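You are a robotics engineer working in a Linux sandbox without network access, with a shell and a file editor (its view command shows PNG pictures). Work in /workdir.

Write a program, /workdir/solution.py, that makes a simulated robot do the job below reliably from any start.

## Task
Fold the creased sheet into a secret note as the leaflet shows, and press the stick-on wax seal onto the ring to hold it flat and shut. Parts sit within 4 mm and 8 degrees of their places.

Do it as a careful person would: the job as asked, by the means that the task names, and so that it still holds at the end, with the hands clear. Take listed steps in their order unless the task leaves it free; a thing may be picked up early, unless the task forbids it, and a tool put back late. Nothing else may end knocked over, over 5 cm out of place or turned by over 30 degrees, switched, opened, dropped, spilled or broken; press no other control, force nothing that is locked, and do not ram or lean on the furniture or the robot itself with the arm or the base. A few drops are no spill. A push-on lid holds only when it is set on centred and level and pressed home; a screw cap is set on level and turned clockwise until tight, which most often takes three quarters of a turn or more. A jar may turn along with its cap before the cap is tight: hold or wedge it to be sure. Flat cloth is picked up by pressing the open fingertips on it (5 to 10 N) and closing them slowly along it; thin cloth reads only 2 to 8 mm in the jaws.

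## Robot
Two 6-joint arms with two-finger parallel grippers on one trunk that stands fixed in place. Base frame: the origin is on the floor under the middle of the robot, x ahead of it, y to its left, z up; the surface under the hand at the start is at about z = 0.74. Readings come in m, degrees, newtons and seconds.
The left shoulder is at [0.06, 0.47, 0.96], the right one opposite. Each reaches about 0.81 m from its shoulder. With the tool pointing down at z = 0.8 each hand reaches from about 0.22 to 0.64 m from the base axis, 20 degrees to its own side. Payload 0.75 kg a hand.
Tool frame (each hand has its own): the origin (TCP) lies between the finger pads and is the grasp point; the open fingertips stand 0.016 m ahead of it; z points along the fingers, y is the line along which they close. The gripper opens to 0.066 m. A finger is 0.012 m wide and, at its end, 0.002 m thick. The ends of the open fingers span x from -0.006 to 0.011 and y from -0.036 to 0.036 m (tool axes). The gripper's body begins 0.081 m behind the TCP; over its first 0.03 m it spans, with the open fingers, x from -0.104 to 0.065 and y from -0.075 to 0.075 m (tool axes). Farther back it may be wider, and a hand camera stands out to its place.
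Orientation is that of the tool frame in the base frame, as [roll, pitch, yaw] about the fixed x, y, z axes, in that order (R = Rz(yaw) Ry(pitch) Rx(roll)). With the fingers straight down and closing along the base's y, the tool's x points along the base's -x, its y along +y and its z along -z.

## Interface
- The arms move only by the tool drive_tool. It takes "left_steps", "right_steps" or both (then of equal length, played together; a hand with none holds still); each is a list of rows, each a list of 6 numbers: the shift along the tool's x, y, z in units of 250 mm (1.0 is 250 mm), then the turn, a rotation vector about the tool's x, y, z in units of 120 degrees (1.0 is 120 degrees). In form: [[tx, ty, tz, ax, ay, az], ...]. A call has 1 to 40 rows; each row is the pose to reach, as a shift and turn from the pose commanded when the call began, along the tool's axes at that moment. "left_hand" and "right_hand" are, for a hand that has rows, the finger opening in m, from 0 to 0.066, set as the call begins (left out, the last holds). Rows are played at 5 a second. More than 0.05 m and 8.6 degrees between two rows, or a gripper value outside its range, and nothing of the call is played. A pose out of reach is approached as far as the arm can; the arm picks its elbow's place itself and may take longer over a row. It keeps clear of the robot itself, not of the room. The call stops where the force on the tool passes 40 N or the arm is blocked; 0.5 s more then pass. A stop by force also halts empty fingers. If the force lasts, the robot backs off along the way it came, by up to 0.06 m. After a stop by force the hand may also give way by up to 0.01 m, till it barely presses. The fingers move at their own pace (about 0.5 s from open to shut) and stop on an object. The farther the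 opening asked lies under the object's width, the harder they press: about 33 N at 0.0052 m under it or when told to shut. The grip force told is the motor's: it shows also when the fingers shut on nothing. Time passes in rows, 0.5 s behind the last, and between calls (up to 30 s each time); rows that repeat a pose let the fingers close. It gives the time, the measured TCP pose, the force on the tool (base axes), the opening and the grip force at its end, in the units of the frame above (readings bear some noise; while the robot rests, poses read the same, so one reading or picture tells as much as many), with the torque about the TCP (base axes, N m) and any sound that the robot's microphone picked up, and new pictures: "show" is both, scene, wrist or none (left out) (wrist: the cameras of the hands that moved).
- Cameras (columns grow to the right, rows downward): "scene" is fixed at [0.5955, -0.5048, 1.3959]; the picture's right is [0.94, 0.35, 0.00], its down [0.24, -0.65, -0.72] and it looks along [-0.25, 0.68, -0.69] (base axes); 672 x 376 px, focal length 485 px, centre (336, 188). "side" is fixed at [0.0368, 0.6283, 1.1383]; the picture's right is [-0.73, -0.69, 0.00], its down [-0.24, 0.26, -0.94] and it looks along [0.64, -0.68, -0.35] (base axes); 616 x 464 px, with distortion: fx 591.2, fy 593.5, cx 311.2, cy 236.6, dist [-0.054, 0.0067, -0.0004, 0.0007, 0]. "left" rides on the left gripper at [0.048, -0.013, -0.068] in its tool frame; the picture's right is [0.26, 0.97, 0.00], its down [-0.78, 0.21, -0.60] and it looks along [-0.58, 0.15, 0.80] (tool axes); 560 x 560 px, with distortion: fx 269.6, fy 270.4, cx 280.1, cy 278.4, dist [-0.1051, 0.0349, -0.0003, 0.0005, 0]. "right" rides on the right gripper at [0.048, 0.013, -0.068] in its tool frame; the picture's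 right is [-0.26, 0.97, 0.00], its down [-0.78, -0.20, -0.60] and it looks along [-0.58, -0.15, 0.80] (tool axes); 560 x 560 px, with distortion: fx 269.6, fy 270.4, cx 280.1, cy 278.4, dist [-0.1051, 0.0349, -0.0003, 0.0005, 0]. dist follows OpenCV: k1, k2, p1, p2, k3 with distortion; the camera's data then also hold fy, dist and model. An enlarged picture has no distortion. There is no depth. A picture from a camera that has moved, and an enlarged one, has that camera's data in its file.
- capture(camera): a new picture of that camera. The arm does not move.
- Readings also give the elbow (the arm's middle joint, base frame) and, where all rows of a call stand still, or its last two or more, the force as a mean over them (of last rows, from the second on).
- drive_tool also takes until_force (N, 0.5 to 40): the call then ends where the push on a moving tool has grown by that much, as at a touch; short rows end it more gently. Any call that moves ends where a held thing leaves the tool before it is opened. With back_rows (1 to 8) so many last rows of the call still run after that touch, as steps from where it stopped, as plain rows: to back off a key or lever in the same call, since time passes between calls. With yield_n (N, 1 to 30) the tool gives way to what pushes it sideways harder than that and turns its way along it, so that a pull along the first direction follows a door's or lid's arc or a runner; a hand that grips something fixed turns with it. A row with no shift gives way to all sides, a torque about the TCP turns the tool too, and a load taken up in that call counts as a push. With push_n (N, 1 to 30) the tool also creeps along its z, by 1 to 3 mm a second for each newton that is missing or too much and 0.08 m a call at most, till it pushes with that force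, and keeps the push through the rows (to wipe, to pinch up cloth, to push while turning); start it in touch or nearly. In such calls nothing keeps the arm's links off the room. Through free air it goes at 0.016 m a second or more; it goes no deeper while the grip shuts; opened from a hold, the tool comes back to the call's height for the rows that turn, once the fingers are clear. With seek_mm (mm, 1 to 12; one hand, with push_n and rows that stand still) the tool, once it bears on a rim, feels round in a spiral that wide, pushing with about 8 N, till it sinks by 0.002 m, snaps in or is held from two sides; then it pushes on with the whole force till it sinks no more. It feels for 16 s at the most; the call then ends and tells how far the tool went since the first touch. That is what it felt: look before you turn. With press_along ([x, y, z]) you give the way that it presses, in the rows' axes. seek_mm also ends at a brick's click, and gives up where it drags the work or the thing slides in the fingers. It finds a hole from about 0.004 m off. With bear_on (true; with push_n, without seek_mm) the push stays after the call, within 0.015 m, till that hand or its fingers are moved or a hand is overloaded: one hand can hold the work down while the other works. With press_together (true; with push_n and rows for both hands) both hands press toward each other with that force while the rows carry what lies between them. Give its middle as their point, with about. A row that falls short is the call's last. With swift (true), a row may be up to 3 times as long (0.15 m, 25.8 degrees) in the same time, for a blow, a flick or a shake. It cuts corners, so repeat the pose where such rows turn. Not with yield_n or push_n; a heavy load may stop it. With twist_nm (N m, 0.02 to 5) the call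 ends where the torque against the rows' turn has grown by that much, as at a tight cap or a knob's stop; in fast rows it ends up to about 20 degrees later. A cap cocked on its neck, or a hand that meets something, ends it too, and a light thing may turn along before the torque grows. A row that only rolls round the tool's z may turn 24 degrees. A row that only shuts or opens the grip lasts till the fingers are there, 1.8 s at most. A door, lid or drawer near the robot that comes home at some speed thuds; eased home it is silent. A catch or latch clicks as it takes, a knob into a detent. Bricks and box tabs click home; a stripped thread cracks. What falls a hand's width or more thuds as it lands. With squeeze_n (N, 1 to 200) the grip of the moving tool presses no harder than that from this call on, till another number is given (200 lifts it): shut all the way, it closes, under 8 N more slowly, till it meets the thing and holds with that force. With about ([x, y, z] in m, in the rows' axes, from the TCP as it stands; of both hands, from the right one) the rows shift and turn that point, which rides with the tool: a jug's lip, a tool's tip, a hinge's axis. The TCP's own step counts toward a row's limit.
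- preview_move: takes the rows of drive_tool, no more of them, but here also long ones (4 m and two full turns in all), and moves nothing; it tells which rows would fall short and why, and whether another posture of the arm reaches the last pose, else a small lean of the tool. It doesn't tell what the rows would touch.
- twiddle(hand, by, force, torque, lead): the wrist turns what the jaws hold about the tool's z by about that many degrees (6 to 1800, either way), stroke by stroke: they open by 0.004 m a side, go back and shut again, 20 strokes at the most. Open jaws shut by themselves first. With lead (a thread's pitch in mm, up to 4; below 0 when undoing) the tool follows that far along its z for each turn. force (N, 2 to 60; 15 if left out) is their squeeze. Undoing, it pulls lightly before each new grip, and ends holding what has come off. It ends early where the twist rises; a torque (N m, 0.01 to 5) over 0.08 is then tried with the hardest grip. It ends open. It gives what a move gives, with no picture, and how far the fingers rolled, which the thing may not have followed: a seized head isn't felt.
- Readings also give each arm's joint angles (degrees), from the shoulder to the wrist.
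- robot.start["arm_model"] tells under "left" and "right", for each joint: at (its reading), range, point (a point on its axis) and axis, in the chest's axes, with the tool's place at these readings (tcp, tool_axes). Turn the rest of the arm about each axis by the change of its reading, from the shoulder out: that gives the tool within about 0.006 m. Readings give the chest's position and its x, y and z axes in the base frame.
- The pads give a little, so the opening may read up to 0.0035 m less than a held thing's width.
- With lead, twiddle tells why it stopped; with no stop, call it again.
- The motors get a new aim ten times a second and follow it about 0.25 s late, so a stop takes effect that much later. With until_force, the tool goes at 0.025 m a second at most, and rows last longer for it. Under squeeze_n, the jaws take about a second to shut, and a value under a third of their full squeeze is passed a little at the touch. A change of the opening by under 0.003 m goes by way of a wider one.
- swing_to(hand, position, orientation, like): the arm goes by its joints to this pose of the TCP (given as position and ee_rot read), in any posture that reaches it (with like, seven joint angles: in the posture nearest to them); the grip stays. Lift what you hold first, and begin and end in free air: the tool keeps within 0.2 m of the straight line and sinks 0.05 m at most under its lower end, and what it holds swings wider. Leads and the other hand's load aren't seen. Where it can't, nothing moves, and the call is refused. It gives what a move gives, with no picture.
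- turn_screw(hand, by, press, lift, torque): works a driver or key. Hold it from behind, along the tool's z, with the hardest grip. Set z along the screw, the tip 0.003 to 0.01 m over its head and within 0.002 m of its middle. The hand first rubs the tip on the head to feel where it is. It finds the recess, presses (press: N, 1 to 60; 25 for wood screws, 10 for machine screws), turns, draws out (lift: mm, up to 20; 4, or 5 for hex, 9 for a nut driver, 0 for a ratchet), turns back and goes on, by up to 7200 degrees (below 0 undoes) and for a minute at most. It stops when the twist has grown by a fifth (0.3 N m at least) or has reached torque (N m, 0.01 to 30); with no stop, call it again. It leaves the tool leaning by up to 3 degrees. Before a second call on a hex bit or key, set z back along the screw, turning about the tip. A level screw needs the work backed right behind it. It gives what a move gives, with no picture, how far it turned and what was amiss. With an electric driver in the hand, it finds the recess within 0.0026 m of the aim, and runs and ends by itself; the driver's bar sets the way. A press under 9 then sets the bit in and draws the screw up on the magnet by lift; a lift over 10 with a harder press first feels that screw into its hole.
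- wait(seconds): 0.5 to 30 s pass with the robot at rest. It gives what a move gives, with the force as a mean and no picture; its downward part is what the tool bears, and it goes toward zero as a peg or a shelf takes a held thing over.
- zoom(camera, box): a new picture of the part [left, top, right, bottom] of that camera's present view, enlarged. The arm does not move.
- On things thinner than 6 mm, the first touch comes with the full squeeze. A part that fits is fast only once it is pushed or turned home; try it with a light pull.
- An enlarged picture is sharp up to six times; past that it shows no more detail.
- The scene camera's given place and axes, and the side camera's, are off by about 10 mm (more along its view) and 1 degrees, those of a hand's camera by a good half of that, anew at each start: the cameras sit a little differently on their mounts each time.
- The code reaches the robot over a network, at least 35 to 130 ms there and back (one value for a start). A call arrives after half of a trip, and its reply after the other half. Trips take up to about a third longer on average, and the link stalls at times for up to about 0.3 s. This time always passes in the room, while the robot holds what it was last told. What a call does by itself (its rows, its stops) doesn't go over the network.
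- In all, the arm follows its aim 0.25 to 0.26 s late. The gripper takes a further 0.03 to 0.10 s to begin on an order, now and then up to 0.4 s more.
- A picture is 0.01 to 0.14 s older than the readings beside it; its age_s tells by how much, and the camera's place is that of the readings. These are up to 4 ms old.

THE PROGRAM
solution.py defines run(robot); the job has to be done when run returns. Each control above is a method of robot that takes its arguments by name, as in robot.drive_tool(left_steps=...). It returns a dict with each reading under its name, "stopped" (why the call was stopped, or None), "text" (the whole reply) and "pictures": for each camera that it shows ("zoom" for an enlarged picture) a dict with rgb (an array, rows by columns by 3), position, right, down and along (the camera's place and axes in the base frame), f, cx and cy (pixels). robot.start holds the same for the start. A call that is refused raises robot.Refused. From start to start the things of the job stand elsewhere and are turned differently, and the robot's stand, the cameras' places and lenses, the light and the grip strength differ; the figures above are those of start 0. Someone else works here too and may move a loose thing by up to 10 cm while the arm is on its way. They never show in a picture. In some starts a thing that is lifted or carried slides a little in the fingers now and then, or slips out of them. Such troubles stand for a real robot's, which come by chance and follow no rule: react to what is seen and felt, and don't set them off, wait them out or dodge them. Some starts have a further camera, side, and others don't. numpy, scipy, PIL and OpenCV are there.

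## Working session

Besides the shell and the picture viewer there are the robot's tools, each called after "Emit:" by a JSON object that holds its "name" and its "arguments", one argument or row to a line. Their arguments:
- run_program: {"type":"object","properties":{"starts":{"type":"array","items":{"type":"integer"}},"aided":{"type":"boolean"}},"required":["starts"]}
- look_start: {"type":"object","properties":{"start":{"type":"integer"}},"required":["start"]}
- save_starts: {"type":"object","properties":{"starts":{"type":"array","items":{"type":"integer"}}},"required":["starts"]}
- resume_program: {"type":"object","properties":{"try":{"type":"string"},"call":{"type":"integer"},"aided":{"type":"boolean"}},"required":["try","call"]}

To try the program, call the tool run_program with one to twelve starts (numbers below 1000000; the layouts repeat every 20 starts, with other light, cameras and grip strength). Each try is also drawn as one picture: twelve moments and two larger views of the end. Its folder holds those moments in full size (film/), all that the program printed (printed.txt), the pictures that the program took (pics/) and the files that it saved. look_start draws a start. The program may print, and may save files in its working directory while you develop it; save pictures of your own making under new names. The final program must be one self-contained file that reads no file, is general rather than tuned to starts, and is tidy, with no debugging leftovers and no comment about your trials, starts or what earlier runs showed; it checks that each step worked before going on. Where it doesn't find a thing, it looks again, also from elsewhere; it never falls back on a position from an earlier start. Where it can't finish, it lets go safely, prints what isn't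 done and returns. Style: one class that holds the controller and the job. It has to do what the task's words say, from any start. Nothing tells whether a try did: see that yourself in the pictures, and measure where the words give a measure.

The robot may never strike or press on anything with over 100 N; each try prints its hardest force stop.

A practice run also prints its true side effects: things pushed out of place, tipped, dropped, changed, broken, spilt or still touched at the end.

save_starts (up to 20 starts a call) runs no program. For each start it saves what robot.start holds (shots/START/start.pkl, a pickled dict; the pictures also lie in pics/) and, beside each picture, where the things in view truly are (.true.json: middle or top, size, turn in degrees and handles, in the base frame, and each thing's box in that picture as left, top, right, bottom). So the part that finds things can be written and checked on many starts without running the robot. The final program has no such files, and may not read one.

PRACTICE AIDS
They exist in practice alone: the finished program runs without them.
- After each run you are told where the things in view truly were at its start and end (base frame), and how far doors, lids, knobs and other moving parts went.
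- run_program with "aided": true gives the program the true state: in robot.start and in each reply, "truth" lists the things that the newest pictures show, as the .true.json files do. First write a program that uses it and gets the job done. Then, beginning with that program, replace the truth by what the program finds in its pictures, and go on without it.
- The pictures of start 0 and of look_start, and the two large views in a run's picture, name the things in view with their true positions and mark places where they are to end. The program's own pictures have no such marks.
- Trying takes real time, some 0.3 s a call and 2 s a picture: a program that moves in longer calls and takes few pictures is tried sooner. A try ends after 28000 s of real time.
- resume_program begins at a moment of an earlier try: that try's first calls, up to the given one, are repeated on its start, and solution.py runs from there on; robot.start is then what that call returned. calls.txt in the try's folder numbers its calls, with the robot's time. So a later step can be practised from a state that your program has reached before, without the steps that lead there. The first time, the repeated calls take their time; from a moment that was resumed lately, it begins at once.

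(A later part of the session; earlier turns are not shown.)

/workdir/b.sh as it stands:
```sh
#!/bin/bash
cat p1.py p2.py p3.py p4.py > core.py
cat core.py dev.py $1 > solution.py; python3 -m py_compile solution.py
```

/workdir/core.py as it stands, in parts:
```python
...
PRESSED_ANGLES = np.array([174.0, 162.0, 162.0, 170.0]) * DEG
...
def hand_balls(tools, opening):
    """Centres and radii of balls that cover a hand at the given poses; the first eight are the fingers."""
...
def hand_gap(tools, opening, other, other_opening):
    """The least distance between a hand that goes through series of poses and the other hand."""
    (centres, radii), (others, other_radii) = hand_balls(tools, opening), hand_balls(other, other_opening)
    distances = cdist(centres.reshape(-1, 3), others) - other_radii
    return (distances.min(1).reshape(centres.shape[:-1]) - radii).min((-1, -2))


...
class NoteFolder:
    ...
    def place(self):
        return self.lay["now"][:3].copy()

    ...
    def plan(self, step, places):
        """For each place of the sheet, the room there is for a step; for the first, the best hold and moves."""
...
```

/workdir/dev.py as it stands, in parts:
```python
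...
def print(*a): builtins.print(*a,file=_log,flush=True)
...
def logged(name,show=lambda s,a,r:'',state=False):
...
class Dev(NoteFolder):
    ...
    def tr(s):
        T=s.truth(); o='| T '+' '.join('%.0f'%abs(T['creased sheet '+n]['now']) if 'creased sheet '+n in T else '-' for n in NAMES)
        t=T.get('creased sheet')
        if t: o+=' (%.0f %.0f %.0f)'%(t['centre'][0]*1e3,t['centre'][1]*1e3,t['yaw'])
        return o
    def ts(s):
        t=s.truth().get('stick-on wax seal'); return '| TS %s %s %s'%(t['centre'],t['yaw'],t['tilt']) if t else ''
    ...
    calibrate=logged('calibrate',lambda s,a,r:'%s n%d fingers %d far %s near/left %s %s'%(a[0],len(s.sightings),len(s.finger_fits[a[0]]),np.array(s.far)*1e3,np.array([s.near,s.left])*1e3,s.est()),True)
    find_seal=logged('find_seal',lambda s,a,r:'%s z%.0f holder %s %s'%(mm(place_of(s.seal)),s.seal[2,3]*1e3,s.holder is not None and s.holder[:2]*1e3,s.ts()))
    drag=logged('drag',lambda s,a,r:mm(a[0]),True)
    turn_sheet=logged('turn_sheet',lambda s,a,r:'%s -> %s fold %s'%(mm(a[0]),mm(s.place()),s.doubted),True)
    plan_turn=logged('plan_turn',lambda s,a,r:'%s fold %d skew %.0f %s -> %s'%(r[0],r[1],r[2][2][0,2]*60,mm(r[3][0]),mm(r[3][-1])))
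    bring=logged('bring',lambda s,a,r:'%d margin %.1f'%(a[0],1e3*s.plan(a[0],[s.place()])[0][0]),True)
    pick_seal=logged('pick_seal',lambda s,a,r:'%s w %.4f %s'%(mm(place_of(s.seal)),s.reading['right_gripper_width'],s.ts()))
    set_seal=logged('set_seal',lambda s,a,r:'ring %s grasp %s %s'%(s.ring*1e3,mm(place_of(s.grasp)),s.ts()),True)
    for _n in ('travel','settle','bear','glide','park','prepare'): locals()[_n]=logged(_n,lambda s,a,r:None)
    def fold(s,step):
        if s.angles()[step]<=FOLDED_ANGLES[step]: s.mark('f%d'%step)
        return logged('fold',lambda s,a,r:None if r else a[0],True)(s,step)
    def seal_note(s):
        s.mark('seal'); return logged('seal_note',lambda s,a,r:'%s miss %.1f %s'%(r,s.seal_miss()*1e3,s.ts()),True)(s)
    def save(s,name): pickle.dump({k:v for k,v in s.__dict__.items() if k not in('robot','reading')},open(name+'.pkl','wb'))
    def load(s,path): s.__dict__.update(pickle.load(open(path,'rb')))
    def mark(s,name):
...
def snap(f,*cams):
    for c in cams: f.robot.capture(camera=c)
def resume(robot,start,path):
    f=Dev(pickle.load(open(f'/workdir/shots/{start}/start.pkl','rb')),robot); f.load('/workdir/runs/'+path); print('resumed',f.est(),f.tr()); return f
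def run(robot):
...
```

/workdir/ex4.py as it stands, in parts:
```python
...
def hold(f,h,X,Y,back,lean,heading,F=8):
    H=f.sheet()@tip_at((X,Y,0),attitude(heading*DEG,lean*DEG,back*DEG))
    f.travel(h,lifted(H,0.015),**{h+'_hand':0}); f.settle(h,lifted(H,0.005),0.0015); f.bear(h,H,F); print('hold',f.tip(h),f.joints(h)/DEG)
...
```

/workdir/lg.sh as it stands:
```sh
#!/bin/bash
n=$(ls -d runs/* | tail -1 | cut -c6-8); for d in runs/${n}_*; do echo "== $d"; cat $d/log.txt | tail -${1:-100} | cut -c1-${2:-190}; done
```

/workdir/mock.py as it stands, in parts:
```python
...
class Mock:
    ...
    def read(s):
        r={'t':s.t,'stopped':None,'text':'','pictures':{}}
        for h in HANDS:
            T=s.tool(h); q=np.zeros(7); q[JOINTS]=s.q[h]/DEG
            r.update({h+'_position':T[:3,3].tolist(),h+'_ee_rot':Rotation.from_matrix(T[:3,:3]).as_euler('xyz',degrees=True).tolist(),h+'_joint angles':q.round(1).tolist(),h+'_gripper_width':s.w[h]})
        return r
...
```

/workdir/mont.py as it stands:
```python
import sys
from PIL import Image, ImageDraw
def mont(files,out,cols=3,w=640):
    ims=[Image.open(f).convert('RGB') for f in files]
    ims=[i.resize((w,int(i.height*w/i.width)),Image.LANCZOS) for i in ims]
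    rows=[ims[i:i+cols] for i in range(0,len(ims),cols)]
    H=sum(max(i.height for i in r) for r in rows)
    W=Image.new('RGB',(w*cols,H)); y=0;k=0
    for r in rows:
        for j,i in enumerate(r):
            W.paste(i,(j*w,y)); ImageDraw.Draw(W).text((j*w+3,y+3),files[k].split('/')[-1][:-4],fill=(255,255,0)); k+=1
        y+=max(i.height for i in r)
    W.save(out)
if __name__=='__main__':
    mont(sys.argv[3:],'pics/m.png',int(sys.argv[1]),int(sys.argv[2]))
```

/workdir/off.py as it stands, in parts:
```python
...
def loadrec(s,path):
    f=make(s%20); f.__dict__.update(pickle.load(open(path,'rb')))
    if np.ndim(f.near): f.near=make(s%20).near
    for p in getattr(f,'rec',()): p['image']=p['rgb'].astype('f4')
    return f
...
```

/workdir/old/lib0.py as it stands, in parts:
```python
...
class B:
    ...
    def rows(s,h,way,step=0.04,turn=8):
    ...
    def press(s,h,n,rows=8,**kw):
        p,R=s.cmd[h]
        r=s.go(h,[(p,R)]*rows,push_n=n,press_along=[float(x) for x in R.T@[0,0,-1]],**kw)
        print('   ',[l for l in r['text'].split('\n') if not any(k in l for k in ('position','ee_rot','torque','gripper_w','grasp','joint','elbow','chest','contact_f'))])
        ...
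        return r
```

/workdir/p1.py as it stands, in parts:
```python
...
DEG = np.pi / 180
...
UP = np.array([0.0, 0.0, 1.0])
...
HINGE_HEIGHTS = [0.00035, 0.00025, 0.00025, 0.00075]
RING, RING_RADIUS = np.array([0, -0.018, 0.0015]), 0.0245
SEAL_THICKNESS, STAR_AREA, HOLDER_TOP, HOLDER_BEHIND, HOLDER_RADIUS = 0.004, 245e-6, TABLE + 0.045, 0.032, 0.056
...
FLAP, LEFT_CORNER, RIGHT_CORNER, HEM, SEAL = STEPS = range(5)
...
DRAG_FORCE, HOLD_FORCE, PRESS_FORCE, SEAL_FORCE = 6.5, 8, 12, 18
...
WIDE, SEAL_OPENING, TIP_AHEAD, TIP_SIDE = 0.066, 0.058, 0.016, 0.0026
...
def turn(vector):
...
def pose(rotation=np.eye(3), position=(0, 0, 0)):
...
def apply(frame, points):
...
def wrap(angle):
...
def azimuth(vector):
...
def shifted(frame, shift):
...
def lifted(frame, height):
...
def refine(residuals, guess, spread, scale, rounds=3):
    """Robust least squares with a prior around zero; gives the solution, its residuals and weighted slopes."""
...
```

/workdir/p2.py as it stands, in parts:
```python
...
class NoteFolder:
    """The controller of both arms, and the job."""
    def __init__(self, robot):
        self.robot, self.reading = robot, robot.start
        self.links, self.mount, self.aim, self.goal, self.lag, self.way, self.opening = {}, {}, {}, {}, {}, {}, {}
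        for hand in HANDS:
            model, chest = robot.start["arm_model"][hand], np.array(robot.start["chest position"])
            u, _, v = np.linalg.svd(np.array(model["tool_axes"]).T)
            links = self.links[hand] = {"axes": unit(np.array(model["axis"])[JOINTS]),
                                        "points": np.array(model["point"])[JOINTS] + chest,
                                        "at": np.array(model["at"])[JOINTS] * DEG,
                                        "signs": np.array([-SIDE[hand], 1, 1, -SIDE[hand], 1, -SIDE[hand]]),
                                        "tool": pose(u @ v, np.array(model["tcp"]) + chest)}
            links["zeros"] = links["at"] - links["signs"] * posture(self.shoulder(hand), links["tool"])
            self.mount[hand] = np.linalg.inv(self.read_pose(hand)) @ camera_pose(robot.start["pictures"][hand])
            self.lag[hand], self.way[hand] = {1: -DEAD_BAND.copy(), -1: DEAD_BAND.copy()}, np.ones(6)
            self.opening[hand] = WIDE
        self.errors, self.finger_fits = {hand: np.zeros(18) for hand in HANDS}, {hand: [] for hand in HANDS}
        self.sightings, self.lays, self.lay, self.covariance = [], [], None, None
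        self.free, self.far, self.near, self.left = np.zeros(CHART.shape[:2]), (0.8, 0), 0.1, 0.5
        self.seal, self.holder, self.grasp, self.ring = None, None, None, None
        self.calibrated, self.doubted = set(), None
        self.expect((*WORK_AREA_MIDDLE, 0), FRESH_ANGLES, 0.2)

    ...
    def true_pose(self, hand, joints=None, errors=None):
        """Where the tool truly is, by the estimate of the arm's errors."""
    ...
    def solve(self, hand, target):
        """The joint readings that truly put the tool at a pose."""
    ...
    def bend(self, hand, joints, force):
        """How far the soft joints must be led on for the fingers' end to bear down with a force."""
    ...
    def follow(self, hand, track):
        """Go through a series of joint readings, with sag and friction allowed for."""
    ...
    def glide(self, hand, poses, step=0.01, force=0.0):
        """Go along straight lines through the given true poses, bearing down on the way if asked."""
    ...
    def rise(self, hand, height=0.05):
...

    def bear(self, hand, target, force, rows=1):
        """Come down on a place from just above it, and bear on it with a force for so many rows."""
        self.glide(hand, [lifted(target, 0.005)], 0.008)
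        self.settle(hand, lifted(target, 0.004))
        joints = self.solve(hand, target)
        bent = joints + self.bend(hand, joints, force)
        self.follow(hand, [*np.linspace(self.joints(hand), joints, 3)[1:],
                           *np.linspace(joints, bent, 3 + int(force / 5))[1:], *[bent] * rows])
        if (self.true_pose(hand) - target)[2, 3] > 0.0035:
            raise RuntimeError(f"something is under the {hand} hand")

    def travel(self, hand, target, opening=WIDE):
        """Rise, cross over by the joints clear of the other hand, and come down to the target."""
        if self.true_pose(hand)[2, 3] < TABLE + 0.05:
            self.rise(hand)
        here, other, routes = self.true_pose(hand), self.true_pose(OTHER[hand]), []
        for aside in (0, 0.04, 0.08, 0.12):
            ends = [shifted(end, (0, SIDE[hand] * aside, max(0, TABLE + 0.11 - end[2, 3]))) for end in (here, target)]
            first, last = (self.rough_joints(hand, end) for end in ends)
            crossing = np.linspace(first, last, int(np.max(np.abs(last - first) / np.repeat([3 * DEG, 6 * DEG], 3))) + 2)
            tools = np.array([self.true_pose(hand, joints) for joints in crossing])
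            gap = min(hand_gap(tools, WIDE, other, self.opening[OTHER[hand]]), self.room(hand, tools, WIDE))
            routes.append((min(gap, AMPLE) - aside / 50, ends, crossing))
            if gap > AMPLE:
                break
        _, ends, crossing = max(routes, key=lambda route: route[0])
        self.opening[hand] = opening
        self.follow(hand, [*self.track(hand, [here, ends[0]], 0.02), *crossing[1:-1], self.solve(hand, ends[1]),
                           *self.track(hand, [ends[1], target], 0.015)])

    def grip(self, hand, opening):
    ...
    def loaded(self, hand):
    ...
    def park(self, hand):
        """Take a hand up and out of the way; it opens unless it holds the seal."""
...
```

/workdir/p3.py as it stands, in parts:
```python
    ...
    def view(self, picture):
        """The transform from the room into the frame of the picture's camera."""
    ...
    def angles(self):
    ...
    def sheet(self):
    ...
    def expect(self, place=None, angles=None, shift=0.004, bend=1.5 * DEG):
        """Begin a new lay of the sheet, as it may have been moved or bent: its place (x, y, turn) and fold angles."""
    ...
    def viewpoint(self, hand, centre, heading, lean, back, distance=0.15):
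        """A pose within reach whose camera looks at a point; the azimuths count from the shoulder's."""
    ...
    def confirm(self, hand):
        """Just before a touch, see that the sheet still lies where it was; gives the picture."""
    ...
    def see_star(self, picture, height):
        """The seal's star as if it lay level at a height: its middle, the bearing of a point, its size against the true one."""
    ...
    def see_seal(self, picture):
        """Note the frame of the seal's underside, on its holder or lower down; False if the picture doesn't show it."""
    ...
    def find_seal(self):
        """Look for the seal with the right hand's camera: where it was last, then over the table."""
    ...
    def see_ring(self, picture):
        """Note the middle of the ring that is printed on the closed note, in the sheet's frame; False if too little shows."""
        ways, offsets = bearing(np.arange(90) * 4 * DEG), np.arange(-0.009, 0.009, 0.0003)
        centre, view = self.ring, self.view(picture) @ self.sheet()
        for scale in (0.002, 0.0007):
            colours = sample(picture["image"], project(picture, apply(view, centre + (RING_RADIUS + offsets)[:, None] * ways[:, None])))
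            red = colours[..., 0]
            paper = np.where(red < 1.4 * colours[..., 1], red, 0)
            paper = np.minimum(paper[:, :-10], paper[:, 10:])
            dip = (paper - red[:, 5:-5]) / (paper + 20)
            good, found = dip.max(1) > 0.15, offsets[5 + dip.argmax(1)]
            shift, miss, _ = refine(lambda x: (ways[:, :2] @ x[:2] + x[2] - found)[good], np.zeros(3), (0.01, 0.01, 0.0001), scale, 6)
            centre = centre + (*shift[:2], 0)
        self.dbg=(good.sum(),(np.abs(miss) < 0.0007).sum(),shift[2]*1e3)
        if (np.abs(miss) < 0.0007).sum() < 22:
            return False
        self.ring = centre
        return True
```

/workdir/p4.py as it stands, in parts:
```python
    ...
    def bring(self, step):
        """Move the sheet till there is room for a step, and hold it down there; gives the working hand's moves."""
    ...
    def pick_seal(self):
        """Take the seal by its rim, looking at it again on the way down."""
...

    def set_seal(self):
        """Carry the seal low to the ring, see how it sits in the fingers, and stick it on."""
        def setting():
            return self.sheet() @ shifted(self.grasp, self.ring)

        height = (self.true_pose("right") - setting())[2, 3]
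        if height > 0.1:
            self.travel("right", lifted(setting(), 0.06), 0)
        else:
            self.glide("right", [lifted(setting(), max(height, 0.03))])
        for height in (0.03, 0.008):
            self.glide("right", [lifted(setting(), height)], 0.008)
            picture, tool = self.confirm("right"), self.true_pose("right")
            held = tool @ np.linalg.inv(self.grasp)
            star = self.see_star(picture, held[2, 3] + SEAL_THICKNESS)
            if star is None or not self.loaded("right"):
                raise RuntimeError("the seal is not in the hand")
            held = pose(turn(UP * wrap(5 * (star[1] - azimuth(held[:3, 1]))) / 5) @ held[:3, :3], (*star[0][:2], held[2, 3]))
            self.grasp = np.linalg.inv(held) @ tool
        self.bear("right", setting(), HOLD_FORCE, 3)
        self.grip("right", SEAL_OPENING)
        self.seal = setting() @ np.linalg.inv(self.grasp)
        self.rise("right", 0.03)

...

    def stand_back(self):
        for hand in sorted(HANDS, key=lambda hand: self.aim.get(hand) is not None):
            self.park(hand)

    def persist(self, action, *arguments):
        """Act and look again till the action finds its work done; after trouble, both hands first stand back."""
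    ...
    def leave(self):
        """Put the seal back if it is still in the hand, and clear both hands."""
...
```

View /workdir/pics/m.png

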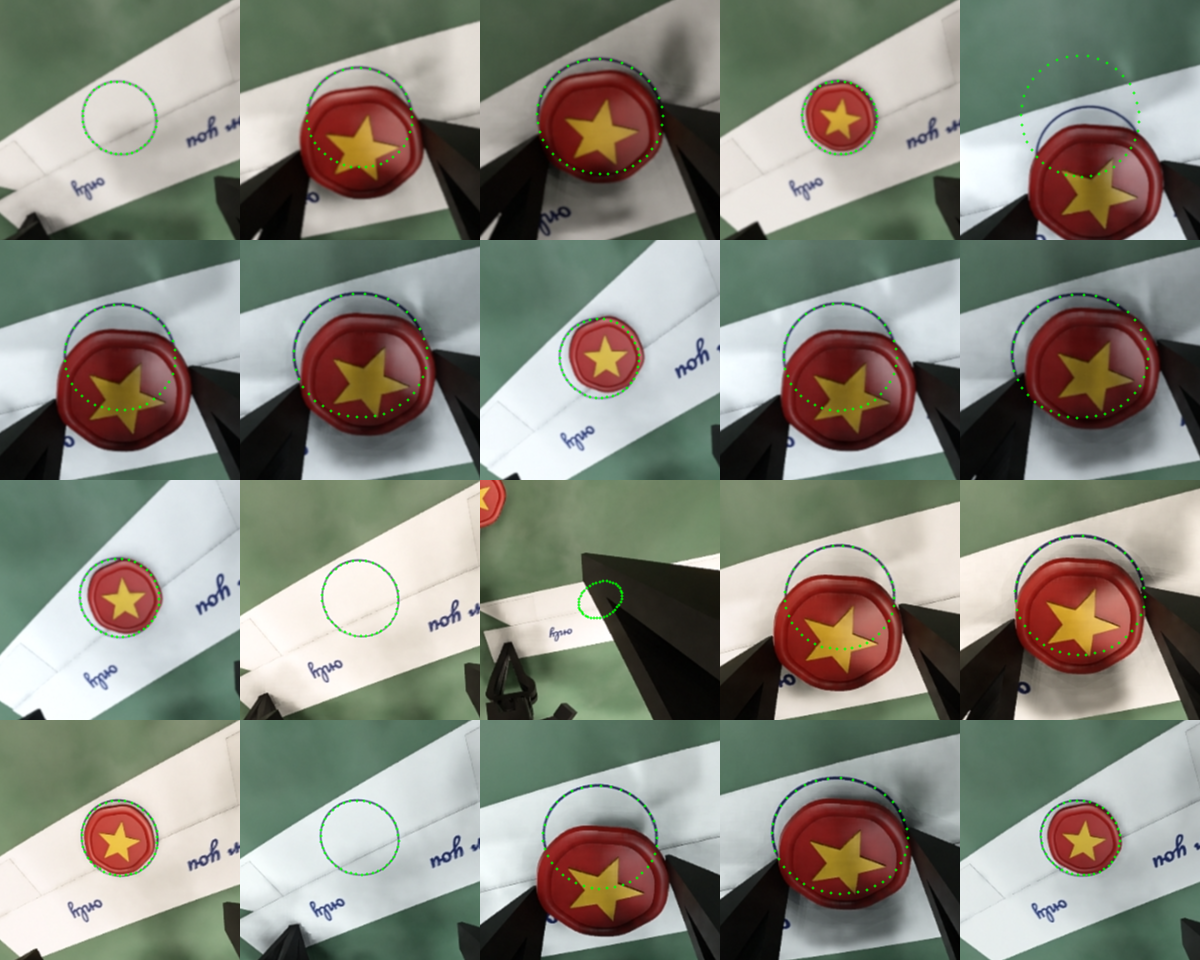

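```bash
cd /workdir; python3 - <<'E'
s=open('p3.py').read()
s=s.replace("        self.dbg=(good.sum(),(np.abs(miss) < 0.0007).sum(),shift[2]*1e3)\n","")
s=s.replace('''shift, miss, _ = refine(lambda x: (ways[:, :2] @ x[:2] + x[2] - found)[good], np.zeros(3), (0.01, 0.01, 0.0001), scale, 6)
            centre = centre + (*shift[:2], 0)''','''shift, miss, _ = refine(lambda x: (ways[:, :2] @ x - found)[good], np.zeros(2), (0.01, 0.01), scale, 6)
            centre = centre + (*shift, 0)''')
s=s.replace('centre, view = self.ring, self.view(picture) @ self.sheet()','centre, view = RING, self.view(picture) @ self.sheet()')
open('p3.py','w').write(s)
s=open('p4.py').read()
a=s[s.index('    def set_seal(self):'):s.index('    def stand_back(self):')]
b='''    def setting(self, height):
        """The tool's pose that holds the seal so high over the ring."""
        return lifted(self.sheet() @ shifted(self.grasp, self.ring), height)

    def check_grasp(self):
        """See in one picture where the ring is and how the seal sits in the fingers."""
        picture, tool = self.confirm("right"), self.true_pose("right")
        held = tool @ np.linalg.inv(self.grasp)
        star = self.see_star(picture, held[2, 3] + SEAL_THICKNESS)
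        if star is None or not self.loaded("right"):
            raise RuntimeError("the seal is not in the hand")
        self.see_ring(picture)
        self.seal = pose(turn(UP * wrap(5 * (star[1] - azimuth(held[:3, 1]))) / 5) @ held[:3, :3], (*star[0][:2], held[2, 3]))
        self.grasp = np.linalg.inv(self.seal) @ tool

    def set_seal(self):
        """Carry the seal low to the ring, lower it step by step, and let go once it is seen to sit there."""
        height = (self.true_pose("right") - self.setting(0))[2, 3]
        if height > 0.1:
            self.travel("right", self.setting(0.06), 0)
        else:
            self.glide("right", [self.setting(max(height, 0.03))])
        self.glide("right", [self.setting(0.03)], 0.008)
        self.check_grasp()
        for _ in range(3):
            self.glide("right", [self.setting(0.007)], 0.005)
            self.check_grasp()
            for height in (0.004, 0.002, 0.001):
                self.settle("right", self.setting(height), 0.0006)
            self.push("right", self.setting(0), HOLD_FORCE / 2)
            self.check_grasp()
            if self.seal_miss() < 0.002:
                break
        self.grip("right", SEAL_OPENING)
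        self.rise("right", 0.03)

    def seal_miss(self):
        return np.linalg.norm((self.seal[:3, 3] - apply(self.sheet(), self.ring))[:2])

    def look_at_ring(self):
        """Note where the ring is; True if the seal is seen on it."""
        for height in (0.12, 0.15, 0.1):
            self.travel("right", self.viewpoint("right", apply(self.sheet(), RING), -20, 15, 0, height))
            picture = self.confirm("right")
            if self.see_ring(picture):
                return self.see_seal(picture) and self.seal_miss() < SEAL_TOLERANCE
        raise RuntimeError("the ring was not found")

    def seal_note(self):
        """Hold the hem down, stick the seal on the ring and press it, unless that is done already; True in that case."""
        if not self.loaded("right") and self.angles()[HEM] > 176 * DEG:
            self.park("left")
            if self.look_at_ring():
                return True
            self.park("right")
        _, presses = self.bring(SEAL)
        self.doubted = HEM
        self.expect(angles=np.full(4, 179 * DEG), shift=0.002)
        if not self.loaded("right") and not self.look_at_ring():
            self.find_seal()
            self.pick_seal()
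        if self.loaded("right"):
            self.set_seal()
        presses = shifted(self.sheet(), np.r_[(self.seal[:3, 3] - apply(self.sheet(), RING))[:2], 0]) @ presses
        self.glide("right", [presses[0]])
        self.grip("right", 0)
        for spot in presses[1:]:
            self.bear("right", spot, SEAL_FORCE, 8)
            self.glide("right", [lifted(spot, 0.007)])
        self.park("right")
        return False

'''
s=s.replace(a,b)
open('p4.py','w').write(s)
s=open('p2.py').read()
a=s[s.index('    def bear(self'):s.index('    def travel(self')]
b='''    def push(self, hand, target, force, rows=1):
        """Go the last bit down to a place, and bear on it with a force for so many rows."""
        joints = self.solve(hand, target)
        bent = joints + self.bend(hand, joints, force)
        self.follow(hand, [*np.linspace(self.joints(hand), joints, 3)[1:],
                           *np.linspace(joints, bent, 3 + int(force / 5))[1:], *[bent] * rows])
        if (self.true_pose(hand) - target)[2, 3] > 0.0035:
            raise RuntimeError(f"something is under the {hand} hand")

    def bear(self, hand, target, force, rows=1):
        """Come to rest just above a place, then push on it."""
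        self.glide(hand, [lifted(target, 0.005)], 0.008)
        self.settle(hand, lifted(target, 0.004))
        self.push(hand, target, force, rows)

'''
s=s.replace(a,b).replace("self.seal, self.holder, self.grasp, self.ring = None, None, None, None","self.seal, self.holder, self.grasp, self.ring = None, None, None, RING")
open('p2.py','w').write(s)
s=open('p1.py').read()
s=s.replace("RING, RING_RADIUS = np.array([0, -0.018, 0.0015]), 0.0245","RING, RING_RADIUS, SEAL_TOLERANCE = np.array([0, -0.018, 0.0015]), 0.0245, 0.003")
open('p1.py','w').write(s)
s=open('dev.py').read()
s=s.replace("    for _n in ('travel'","    check_grasp=logged('check_grasp',lambda s,a,r:'miss %s ring %s z %.1f'%((s.seal[:3,3]-apply(s.sheet(),s.ring))*1e3,s.ring[:2]*1e3,s.seal[2,3]*1e3))\n    for _n in ('travel'")
s=s.replace("f.load('/workdir/runs/'+path);","f.load('/workdir/runs/'+path); f.ring=RING if f.ring is None else f.ring;")
open('dev.py','w').write(s)
E
cat > ex7.py <<'E'
def which(robot,cands):
    for k in cands:
        if abs(float([l for l in open('/workdir/runs/'+k.split('/')[0]+'/marks.txt') if k.split('/')[1][:-4]+' ' in l][0].split()[2])-robot.start['t'])<0.3: return k
    raise Exception('no mark at %s'%robot.start['t'])
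def run(robot):
    import glob
    k=which(robot,[p[14:] for p in glob.glob('/workdir/runs/037_*/seal_*.pkl')])
    f=resume(robot,int(k.split('/')[0][9:])%20,k)
    def settle(h,t,*a):
        NoteFolder.settle(f,h,t,*a); print('   settle',h,(f.true_pose(h)-t)[:3,3]*1e3)
    def push(h,t,*a):
        NoteFolder.push(f,h,t,*a); print('   push',h,(f.true_pose(h)-t)[:3,3]*1e3,f.reading[h+'_contact_force'])
    f.settle=settle; f.push=push
    f.persist(f.seal_note); f.leave(); print('END',f.tr(),f.ts())
E
./b.sh ex7.py; for d in runs/037_start{42,43,55}; do grep "MARK seal" $d/marks.txt | head -1 | while read a b t; do echo -n "$d $b: "; awk -v t=$t '$2<=t+0.051{n=$1} END{print n}' $d/calls.txt; done; done
```

```text
runs/037_start42 seal_636: 321
runs/037_start43 seal_503: 243
runs/037_start55 seal_1121: 531
```

```bash
cd /workdir; python3 - <<'E'
s=open('p4.py').read()
s=s.replace('if not self.loaded("right") and self.angles()[HEM] > 176 * DEG:','if self.pressed and self.angles()[HEM] > 175 * DEG:')
s=s.replace('''        self.doubted = HEM
        self.expect(angles=np.full(4, 179''','''        self.doubted, self.pressed = HEM, False
        self.expect(angles=np.full(4, 179''')
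s=s.replace('''            self.glide("right", [lifted(spot, 0.007)])
        self.park("right")
''','''            self.glide("right", [lifted(spot, 0.007)])
        self.pressed = True
        self.park("right")
''')
open('p4.py','w').write(s)
s=open('p2.py').read()
s=s.replace("self.calibrated, self.doubted = set(), None","self.calibrated, self.doubted, self.pressed = set(), None, False")
open('p2.py','w').write(s)
E
./b.sh ex7.py
```

```text
(no output)
```

Emit:
{"name": "resume_program", "arguments": {
  "try": "037_start43",
  "call": 243,
  "aided": true
}}

```text
start 43: the program crashed; ended at 503 s after 0 calls; force stops 0; side effects: none; picture: runs/041_start43/film.png
truly, at the start (base frame, m): creased sheet middle [0.438, 0.161, 0.74], turned -94.0 degrees; stick-on wax seal middle [0.276, -0.177, 0.787], turned -64.0 degrees; seal holder middle [0.304, -0.163, 0.762], turned -64.0 degrees; creased sheet left corner middle [0.352, 0.284, 0.751], turned to -16.0 degrees (shut -180.0, open 0.0); creased sheet front flap middle [0.362, 0.166, 0.75], turned to 17.8 degrees (shut 180.0, open 0.0); creased sheet right corner middle [0.338, 0.049, 0.751], turned to -16.0 degrees (shut -180.0, open 0.0); creased sheet hem middle [0.509, 0.156, 0.749], turned to 19.9 degrees (shut 180.0, open 0.0); grooved post middle [0.265, -0.365, 0.785], turned 0.0 degrees; grooved post middle [0.33, -0.365, 0.785], turned 180.0 degrees
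truly, at the end (base frame, m): creased sheet middle [0.333, 0.164, 0.74], turned 7.0 degrees; stick-on wax seal middle [0.276, -0.177, 0.787], turned -64.0 degrees; grooved post middle [0.33, -0.365, 0.785], turned 180.0 degrees; creased sheet hem middle [0.33, 0.183, 0.747], turned to 169.1 degrees (shut 180.0, open 0.0); grooved post middle [0.265, -0.365, 0.785], turned 0.0 degrees; creased sheet front flap middle [0.334, 0.149, 0.743], turned to 176.4 degrees (shut 180.0, open 0.0); creased sheet left corner middle [0.239, 0.132, 0.748], turned to -159.2 degrees (shut -180.0, open 0.0); grooved post middle [0.33, -0.43, 0.785], turned -90.0 degrees; grooved post middle [0.265, -0.43, 0.785], turned -90.0 degrees; creased sheet right corner middle [0.431, 0.156, 0.748], turned to -162.3 degrees (shut -180.0, open 0.0); seal holder middle [0.304, -0.163, 0.762], turned -64.0 degrees; post box roof middle [0.46, -0.395, 0.765], turned -90.0 degrees; post box base middle [0.385, -0.57, 0.75], turned -90.0 degrees; leaflet middle [0.687, -0.059, 0.873], turned -88.0 degrees
truly, parts that move: creased sheet left corner turns from -180 (shut) to 0 (open) degrees: -16 at the start, -180.1 to -16 on the way, -159.2 at the end; creased sheet front flap turns from 180 (shut) to 0 (open) degrees: 17.8 at the start, 17.8 to 180.1 on the way, 176.4 at the end; creased sheet right corner turns from -180 (shut) to 0 (open) degrees: -16 at the start, -180.1 to -16 on the way, -162.3 at the end; creased sheet hem turns from 180 (shut) to 0 (open) degrees: 19.9 at the start, 19.3 to 180.1 on the way, 169.1 at the end
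Traceback (most recent call last):
  File "solution.py", line 1433, in run
    f.persist(f.seal_note); f.leave(); print('END',f.tr(),f.ts())
    ~~~~~~~~~^^^^^^^^^^^^^
  File "solution.py", line 1307, in persist
    if action(*arguments):
       ~~~~~~^^^^^^^^^^^^
  File "solution.py", line 1407, in seal_note
    s.mark('seal'); return logged('seal_note',lambda s,a,r:'%s miss %.1f %s'%(r,s.seal_miss()*1e3,s.ts()),True)(s)
    ~~~~~~^^^^^^^^
  File "solution.py", line 1411, in mark
    name+='_%.0f'%s.reading['t']; s.save(name); builtins.print('MARK',name,s.reading['t'],file=open('marks.txt','a'))
                                  ~~~~~~^^^^^^
  File "solution.py", line 1408, in save
    def save(s,name): pickle.dump({k:v for k,v in s.__dict__.items() if k not in('robot','reading')},open(name+'.pkl','wb'))
                      ~~~~~~~~~~~^^^^^^^^^^^^^^^^^^^^^^^^^^^^^^^^^^^^^^^^^^^^^^^^^^^^^^^^^^^^^^^^^^^^^^^^^^^^^^^^^^^^^^^^^^^
AttributeError: Can't get local object 'run.<locals>.settle'
```

```bash
cd /workdir; ./lg.sh 70 170
```

```text
== runs/041_start43
resumed E [172. 160. 164. 169.] [337. 166.   7.] | T 176 159 162 169 (333 164 7)
```

```bash
cd /workdir; python3 - <<'E'
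s=open('dev.py').read()
s=s.replace("if k not in('robot','reading')}","if k not in('robot','reading') and not callable(v)}")
s=s.replace("f.ring=RING if f.ring is None else f.ring;","f.ring=RING if f.ring is None else f.ring;")
s+='''
def which(robot,run):
    import glob
    for m in glob.glob('/workdir/runs/%s_*/marks.txt'%run):
        for l in open(m):
            if abs(float(l.split()[2])-robot.start['t'])<0.06:
                k=m.split('/')[-2]; return resume(robot,int(k[9:])%20,k+'/'+l.split()[1]+'.pkl')
    raise Exception('no mark at %s'%robot.start['t'])
def trace(f):
    def settle(h,t,*a):
        NoteFolder.settle(f,h,t,*a); print('   settle',h,(f.true_pose(h)-t)[:3,3]*1e3)
    def push(h,t,*a):
        NoteFolder.push(f,h,t,*a); print('   push',h,(f.true_pose(h)-t)[:3,3]*1e3,f.reading[h+'_contact_force'])
    f.settle=settle; f.push=push
'''
open('dev.py','w').write(s)
E
cat > ex7.py <<'E'
def run(robot):
    try:
        f=which(robot,'037'); trace(f)
        f.persist(f.seal_note); f.leave(); print('END',f.tr(),f.ts())
    except Exception: print(traceback.format_exc()[-900:])
E
cat > mk.sh <<'E'
#!/bin/bash
# marks -> call numbers of run $1 (default latest), optional grep $2
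n=${1:-$(ls -d runs/* | tail -1 | cut -c6-8)}; for d in runs/${n}_*; do echo -n "$d: "; grep MARK $d/marks.txt | grep "${2:-.}" | while read a b t; do echo -n "$b="; awk -v t=$t '$2<=t+0.051{n=$1} END{printf "%s ", n}' $d/calls.txt; done; echo; done
E
./b.sh ex7.py
```

```text
(no output)
```

Emit:
{"name": "resume_program", "arguments": {
  "try": "037_start43",
  "call": 243,
  "aided": true
}}

```text
start 43: the program ran to its end; ended at 648 s after 90 calls; force stops 0; side effects: none; picture: runs/042_start43/film.png
truly, at the start (base frame, m): creased sheet middle [0.438, 0.161, 0.74], turned -94.0 degrees; stick-on wax seal middle [0.276, -0.177, 0.787], turned -64.0 degrees; seal holder middle [0.304, -0.163, 0.762], turned -64.0 degrees; creased sheet left corner middle [0.352, 0.284, 0.751], turned to -16.0 degrees (shut -180.0, open 0.0); creased sheet front flap middle [0.362, 0.166, 0.75], turned to 17.8 degrees (shut 180.0, open 0.0); creased sheet right corner middle [0.338, 0.049, 0.751], turned to -16.0 degrees (shut -180.0, open 0.0); creased sheet hem middle [0.509, 0.156, 0.749], turned to 19.9 degrees (shut 180.0, open 0.0); grooved post middle [0.265, -0.365, 0.785], turned 0.0 degrees; grooved post middle [0.33, -0.365, 0.785], turned 180.0 degrees
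truly, at the end (base frame, m): creased sheet middle [0.355, 0.046, 0.74], turned 9.0 degrees; stick-on wax seal middle [0.357, 0.029, 0.744], turned 9.0 degrees; grooved post middle [0.33, -0.365, 0.785], turned 180.0 degrees; grooved post middle [0.265, -0.365, 0.785], turned 0.0 degrees; grooved post middle [0.33, -0.43, 0.785], turned -90.0 degrees; grooved post middle [0.265, -0.43, 0.785], turned -90.0 degrees; seal holder middle [0.304, -0.163, 0.762], turned -64.0 degrees; post box roof middle [0.46, -0.395, 0.765], turned -90.0 degrees; creased sheet hem middle [0.352, 0.065, 0.742], turned to 180.0 degrees (shut 180.0, open 0.0); post box base middle [0.385, -0.57, 0.75], turned -90.0 degrees; creased sheet front flap middle [0.357, 0.032, 0.741], turned to 180.0 degrees (shut 180.0, open 0.0); creased sheet left corner middle [0.263, 0.012, 0.741], turned to -179.9 degrees (shut -180.0, open 0.0); creased sheet right corner middle [0.452, 0.041, 0.741], turned to -179.9 degrees (shut -180.0, open 0.0)
truly, parts that move: creased sheet left corner turns from -180 (shut) to 0 (open) degrees: -16 at the start, -180 to -16 on the way, -179.9 at the end; creased sheet front flap turns from 180 (shut) to 0 (open) degrees: 17.8 at the start, 17.8 to 180.1 on the way, 180 at the end; creased sheet right corner turns from -180 (shut) to 0 (open) degrees: -16 at the start, -180 to -16 on the way, -179.9 at the end; creased sheet hem turns from 180 (shut) to 0 (open) degrees: 19.9 at the start, 19.9 to 180.1 on the way, 180 at the end
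```

```bash
cd /workdir; ./lg.sh 70 170
```

```text
== runs/042_start43
resumed E [172. 160. 164. 169.] [337. 166.   7.] | T 176 159 162 169 (333 164 7)
  confirm left 100/0 sur 5 d [-0.5 -0.  -0. ]
   settle left [ 0.1  0.4 -0.4]
   push left [0.7 0.3 1.7] [3.1, -2.7, 11.6]
t520 drag [350.   18.    7.1] | T 176 159 162 169 (351 43 7)
t524 locate 151/0 E [173. 162. 164. 169.] [355.  46.   7.] | T 176 159 162 169 (351 43 7)
  confirm left 78/0 sur 6 d [-0.7  0.4 -0.2]
   settle left [-0.4  0.   0.2]
   push left [ 0.9 -0.8  0.4] [-2.8, 0.0, 15.9]
t533 bring 4 margin 9.9 | T 180 - 180 180 (351 43 7)
  confirm right 131/7 sur 7 d [-2.3 -0.5 -0. ]
t540 find_seal [ 280.6 -175.9  -64.2] z785 holder [ 309.4 -162. ] | TS [0.276, -0.177, 0.787] -64.0 0 
   settle right [-0.3 -0.7  0.1]
   settle right [-0.6 -0.  -0.1]
t558 pick_seal [ 280.  -175.5  -64. ] w 0.0447 | TS [0.277, -0.176, 0.806] -64.0 0 
  confirm right 91/8 sur 28 d [-0.6 -2.8 -0.3]
t566 check_grasp miss [-1.9 -3.6 31.1] ring [  1.6 -16.7] z 772.6 
  confirm right 74/2 sur 5 d [-0.1 -0.7 -0. ]
t568 check_grasp miss [1.2 1.5 9.4] ring [  1.8 -17.4] z 750.9 
   settle right [0.3 1.  2.5]
   settle right [0.1 0.  0.2]
   settle right [-0.3  0.1 -0.2]
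   push right [-0.1  0.3  0.4] [-7.7, -12.7, 6.5]
  confirm right 72/0 sur 8 d [-0.1 -0.4  0. ]
t581 check_grasp miss [-0.6 -0.5  0.4] ring [  1.9 -17.1] z 741.9 
t584 set_seal ring [  1.9 -17.1   1.5] grasp [  0.2   2.1 -89.5] | TS [0.357, 0.03, 0.743] 8.0 2 | T 180 180 180 180 (355 48 8)
   settle right [1.1 0.4 0.1]
   push right [-0.8 -1.4 -0.6] [-1.1, 2.2, 21.8]
   settle right [ 0.5 -0.3  0.6]
   push right [-0.5 -0.5 -0.4] [3.4, 8.7, 22.5]
   settle right [-0.8  0.1 -0.6]
   push right [-1.3 -0.5 -0.4] [4.4, 10.8, 23.7]
t619 seal_note False miss 0.7 | TS [0.357, 0.028, 0.744] 9.0 0 | T 180 180 180 180 (356 46 9)
  views [('113/0', [179.0, 179.0, 179.0, 180.0]), ('138/0', [179.0, 179.0, 179.0, 180.0])]
  new lay, surprise 74 138/0 E [178. 179. 179. 180.] [358.  48.   8.] | T 180 180 180 180 (355 46 9)
t634 locate 138/0 E [178. 179. 179. 180.] [358.  48.   8.] | T 180 180 180 180 (355 46 9)
  confirm right 146/0 sur 15 d [-1.2  0.5 -0.1]
t644 seal_note True miss 0.7 | TS [0.357, 0.029, 0.744] 9.0 0 | T 180 180 180 180 (355 46 9)
END | T 180 180 180 180 (355 46 9) | TS [0.357, 0.029, 0.744] 9.0 0
```

```bash
cd /workdir; grep -v "  confirm\|views" runs/037_start45/log.txt | cut -c1-250 | sed -n 1,60p; ./mk.sh 037 | grep start45; cat runs/037_start45/printed.txt | head
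```

```text
t19 locate 158/0 E [18. 16. 16. 19.] [434. 241. -72.] | T 18 16 16 20 (427 241 -71)
t49 calibrate left n7 fingers 5 far [576. 160.] near/left [184. 430.] E [18. 16. 16. 20.] [434. 243. -70.] | T 18 16 16 20 (427 241 -71)
t77 calibrate right n13 fingers 5 far [576. 160.] near/left [176. 420.] E [18. 16. 16. 20.] [431. 237. -71.] | T 18 16 16 20 (427 241 -71)
t80 find_seal [ 382.4 -130.8 -118.9] z785 holder [ 410.4 -146.3] | TS [0.382, -0.127, 0.787] -119.0 0 
t80 plan_turn left fold 0 skew -0 [430.9 237.  -70.9] -> [362. 114.  -0.] 
t107 turn_sheet [362. 114.   0.] -> [362. 114.  -0.] fold 0 | T 48 16 16 19 (361 137 0)
t122 locate 160/0 E [49. 16. 17. 19.] [365. 132.  -1.] | T 48 16 16 19 (361 137 0)
t131 bring 0 margin 12.8 | T 48 16 16 19 (361 137 0)
t191 fold 0 | T 175 16 16 19 (361 136 0)
t206 locate 142/3 E [174.  15.  15.  20.] [364. 133.  -0.] | T 175 16 16 19 (360 137 0)
t220 drag [410.   82.   -0.1] | T 175 16 16 19 (404 86 2)
t224 locate 140/3 E [174.  14.  14.  19.] [409.  80.   1.] | T 175 16 16 19 (404 86 2)
t238 bring 1 margin 17.5 | T 180 16 16 19 (403 85 2)
t286 fold 1 | T 180 162 16 19 (405 80 4)
t307 locate 142/3 E [174. 163.  14.  20.] [408.  76.   4.] | T 175 162 16 19 (404 79 4)
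t322 bring 2 margin 10.4 | T 180 162 16 19 (405 79 5)
t380 fold 2 | T 180 162 14 19 (403 78 5)
  new lay, surprise 781 139/3 E [174. 162.  12.  20.] [406.  74.   5.] | T 175 162 14 19 (403 77 5)
t400 locate 139/3 E [174. 162.  12.  20.] [407.  74.   5.] | T 175 162 14 19 (403 77 5)
t420 bring 2 margin 10.7 | T 180 162 14 19 (403 75 6)
t482 fold 2 | T 180 162 14 19 (402 75 6)
  new lay, surprise 761 140/3 E [174. 162.  13.  20.] [405.  71.   6.] | T 175 162 14 19 (401 73 6)
t502 locate 140/3 E [174. 162.  12.  20.] [405.  70.   6.] | T 175 162 14 19 (401 73 6)
t519 bring 2 margin 11.1 | T 180 180 14 19 (400 72 6)
t591 fold 2 | T 180 180 14 19 (397 74 9)
  new lay, surprise 805 140/3 E [174. 163.  12.  20.] [400.  71.   8.] | T 175 162 14 19 (396 73 9)
t610 locate 140/3 E [174. 163.  12.  20.] [401.  71.   8.] | T 175 162 14 19 (396 73 9)
t631 bring 2 margin 14.7 | T 180 162 14 19 (396 73 9)
!! t658 bear RuntimeError('the left hand was stopped: stopped in row 5 (right hand): the force on the tool passed its limit at 40 N (the readings are from after the stop); the commanded pose is now the measured on | T 180 162 5 19 (400 66 5) ['stops 
  new lay, surprise 478 159/0 E [180. 163.  -1.  20.] [402.  65.   5.] | T 180 162 5 19 (399 67 5)
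t686 locate 159/0 E [180. 163.  -1.  19.] [403.  64.   5.] | T 180 162 5 19 (399 67 5)
  new lay, surprise 72 124/0 E [180. 163.  -1.  18.] [401.  63.   5.] | T 180 162 5 19 (399 67 5)
!! t703 settle RuntimeError('the right hand does not get to its place') | T 180 162 5 19 (399 67 5) ['stops so far: 1, the hardest at 40 N']
t713 locate 159/0 E [180. 163.  -1.  18.] [402.  63.   5.] | T 180 162 5 19 (399 67 5)
!! t730 settle RuntimeError('the right hand does not get to its place') | T 180 162 5 19 (399 67 5) ['stops so far: 1, the hardest at 40 N']
t739 locate 159/0 E [180. 163.  -0.  18.] [402.  63.   5.] | T 180 162 5 19 (399 67 5)
t758 bring 2 margin 15.2 | T 180 180 4 19 (398 65 6)
!! t808 bear RuntimeError('the left hand was stopped: stopped in row 13 (left hand): the force on the tool passed its limit at 40 N (the readings are from after the stop); the commanded pose is now the measured on | T 180 180 5 19 (402 60 3) ['stops 
  new lay, surprise 241 160/0 E [181. 163.   0.  20.] [406.  58.   3.] | T 180 162 5 19 (402 60 3)
t837 locate 160/0 E [181. 163.   0.  19.] [406.  58.   3.] | T 180 162 5 19 (402 60 3)
!! t855 settle RuntimeError('the right hand does not get to its place') | T 180 162 5 19 (402 60 3) ['stops so far: 2, the hardest at 40 N']
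Not done: right corner, hem, seal (the right hand does not get to its place).
END t861 | T 180 162 5 19 (402 60 3) | TS [0.382, -0.127, 0.787] -119.0 0 real 495
runs/037_start45: f0_80=41 f1_206=101 f2_307=150 f2_400=194 f2_502=247 f2_610=307 f2_686=344 f2_713=359 f2_739=372 f2_837=424 
```

```bash
cd /workdir; grep "!!" runs/037_start45/log.txt | cut -c1-700 | sed -n '1p;4p'; cat > t25.py <<'E'
exec(open('off.py').read())
import mpl_toolkits.mplot3d, matplotlib; matplotlib.use('Agg'); import matplotlib.pyplot as plt
f=loadrec(45,'runs/037_start45/f2_610.pkl')
import core
HELD=HELD_ANGLES.copy()
for held in (PRESSED_ANGLES,HELD):
    HELD_ANGLES=held
    m,(hold,lift,press)=f.plan(2,[f.place()])
    print(m,'hold',hold[1][:3,3]*1e3,hold[1][:3,2],hold[1][:3,0],'\npress',press[7][:3,3]*1e3,press[7][:3,2],press[7][:3,0],[round(hand_gap(p[None],0,hold[1],0)*1e3) for p in press])
    a,ra=hand_balls(press[7],0); b,rb=hand_balls(hold[1],0); D=cdist(a,b)-ra[:,None]-rb; print(np.unravel_index(D.argmin(),D.shape))
E
python3 t25.py; ls runs/037_start45/film
```

```text
!! t658 bear RuntimeError('the left hand was stopped: stopped in row 5 (right hand): the force on the tool passed its limit at 40 N (the readings are from after the stop); the commanded pose is now the measured on | T 180 162 5 19 (400 66 5) ['stops so far: 1, the hardest at 40 N', 'stopped in row 5 (right hand): the force on the tool passed its limit at 40 N (the readings are from after the stop); the commanded pose is now the measured one']
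!! t808 bear RuntimeError('the left hand was stopped: stopped in row 13 (left hand): the force on the tool passed its limit at 40 N (the readings are from after the stop); the commanded pose is now the measured on | T 180 180 5 19 (402 60 3) ['stops so far: 2, the hardest at 40 N', 'stopped in row 13 (left hand): the force on the tool passed its limit at 40 N (the readings are from after the stop); the commanded pose is now the measured one']
00_0s.png
01_37s.png
02_64s.png
03_105s.png
04_151s.png
05_214s.png
06_270s.png
07_380s.png
08_534s.png
09_695s.png
10_774s.png
11_861s.pngTraceback (most recent call last):
  File "/workdir/t25.py", line 2, in <module>
    import mpl_toolkits.mplot3d, matplotlib; matplotlib.use('Agg'); import matplotlib.pyplot as plt
    ^^^^^^^^^^^^^^^^^^^^^^^^^^^^^^^^^^^^^^^
ModuleNotFoundError: No module named 'mpl_toolkits'
```

```bash
cd /workdir; sed -i 2d t25.py; sed -i '/import core/d' t25.py; python3 t25.py; sed -n 322,336p runs/037_start45/calls.txt; cat > ex8.py <<'E'
def run(robot):
    snap(type('A',(),{'robot':robot}),'scene','left','right')
    robot.zoom(camera='scene',box=[200,60,480,260])
    for k in ('left','right'): print(robot.start[k+'_position'],robot.start[k+'_ee_rot'],robot.start[k+'_contact_force'])
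E
./b.sh ex8.py
```

```text
[0.] hold [-21.9 -26.5  17.7] [ 0.2  0.3 -0.9] [ 0.  -0.9 -0.3] 
press [109.3 -19.   19.7] [ 0.  -0.2 -1. ] [-0.9 -0.3  0.1] [75, 65, 50, 39, 28, 21, 20, 27, 30, 32]
(np.int64(19), np.int64(8))
[0.] hold [-21.9 -26.5  17.7] [ 0.2  0.3 -0.9] [ 0.  -0.9 -0.3] 
press [110.6 -17.5  16.9] [ 0.  -0.3 -0.9] [-0.7 -0.7  0.2] [82, 69, 54, 43, 32, 24, 21, 31, 30, 38]
(np.int64(19), np.int64(8))
322 635.0 s capture
323 636.6 s drive_tool
324 637.6 s drive_tool
325 642.2 s drive_tool
326 643.5 s drive_tool
327 647.1 s drive_tool
328 649.5 s drive_tool
329 653.2 s drive_tool
330 654.2 s drive_tool
331 655.2 s drive_tool
332 656.1 s drive_tool
333 657.5 s drive_tool
334 659.3 s drive_tool
335 660.1 s swing_to
336 664.7 s drive_tool
```

Emit:
{"name": "resume_program", "arguments": {
  "try": "037_start45",
  "call": 332,
  "aided": true
}}

```text
start 45: the program ran to its end; ended at 656 s after 4 calls; force stops 0; side effects: wj note is still touched; wj note flap is still touched; picture: runs/043_start45/film.png
truly, at the start (base frame, m): creased sheet middle [0.427, 0.241, 0.74], turned -71.0 degrees; stick-on wax seal middle [0.382, -0.127, 0.787], turned -119.0 degrees; creased sheet front flap middle [0.356, 0.216, 0.75], turned to 17.8 degrees (shut 180.0, open 0.0); creased sheet left corner middle [0.301, 0.321, 0.751], turned to -16.0 degrees (shut -180.0, open 0.0); creased sheet hem middle [0.495, 0.265, 0.749], turned to 19.9 degrees (shut 180.0, open 0.0); seal holder middle [0.409, -0.142, 0.762], turned -119.0 degrees; creased sheet right corner middle [0.379, 0.1, 0.751], turned to -16.0 degrees (shut -180.0, open 0.0); grooved post middle [0.33, -0.315, 0.785], turned 180.0 degrees; grooved post middle [0.265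, -0.315, 0.785], turned 0.0 degrees; leaflet middle [0.668, -0.014, 0.873], turned -99.0 degrees; grooved post middle [0.33, -0.38, 0.785], turned -90.0 degrees; grooved post middle [0.265, -0.38, 0.785], turned -90.0 degrees; post box roof middle [0.46, -0.345, 0.765], turned -90.0 degrees
truly, at the end (base frame, m): creased sheet middle [0.401, 0.066, 0.74], turned 5.0 degrees; stick-on wax seal middle [0.382, -0.127, 0.787], turned -119.0 degrees; creased sheet right corner middle [0.517, 0.078, 0.747], turned to -23.4 degrees (shut -180.0, open 0.0); creased sheet front flap middle [0.402, 0.052, 0.741], turned to 180.1 degrees (shut 180.0, open 0.0); creased sheet left corner middle [0.307, 0.038, 0.746], turned to -162.0 degrees (shut -180.0, open 0.0); creased sheet hem middle [0.395, 0.138, 0.749], turned to 19.2 degrees (shut 180.0, open 0.0); leaflet middle [0.668, -0.014, 0.873], turned -99.0 degrees; seal holder middle [0.409, -0.142, 0.762], turned -119.0 degrees; grooved post middle [0.33, -0.315, 0.785], turned 180.0 degrees; grooved post middle [0.265, -0.315, 0.785], turned 0.0 degrees; post box roof middle [0.46, -0.345, 0.765], turned -90.0 degrees; grooved post middle [0.33, -0.38, 0.785], turned -90.0 degrees; grooved post middle [0.265, -0.38, 0.785], turned -90.0 degrees
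truly, parts that move: creased sheet front flap turns from 180 (shut) to 0 (open) degrees: 17.8 at the start, 17.8 to 180.1 on the way, 180.1 at the end; creased sheet left corner turns from -180 (shut) to 0 (open) degrees: -16 at the start, -180.1 to -16 on the way, -162 at the end; creased sheet hem turns from 180 (shut) to 0 (open) degrees: 19.9 at the start, 19.2 to 19.9 on the way, 19.2 at the end; creased sheet right corner turns from -180 (shut) to 0 (open) degrees: -16 at the start, -63.3 to -13.7 on the way, -23.4 at the end
```

```bash
cd /workdir; ./lg.sh 10; d=$(ls -d runs/* | tail -1); ls $d/pics; python3 mont.py 2 600 $d/pics/*.png
```

```text
== runs/043_start45
[0.5094, 0.0753, 0.7615] [-167.7, -3.6, -153.0] [15.4, -12.6, -5.9]
[0.3816, 0.0382, 0.7578] [-165.3, 19.8, -79.5] [0.1, -0.9, 14.2]
381_scene.json
381_scene.png
382_left.json
382_left.png
383_right.json
383_right.png
384_zoom.json
384_zoom.png
```

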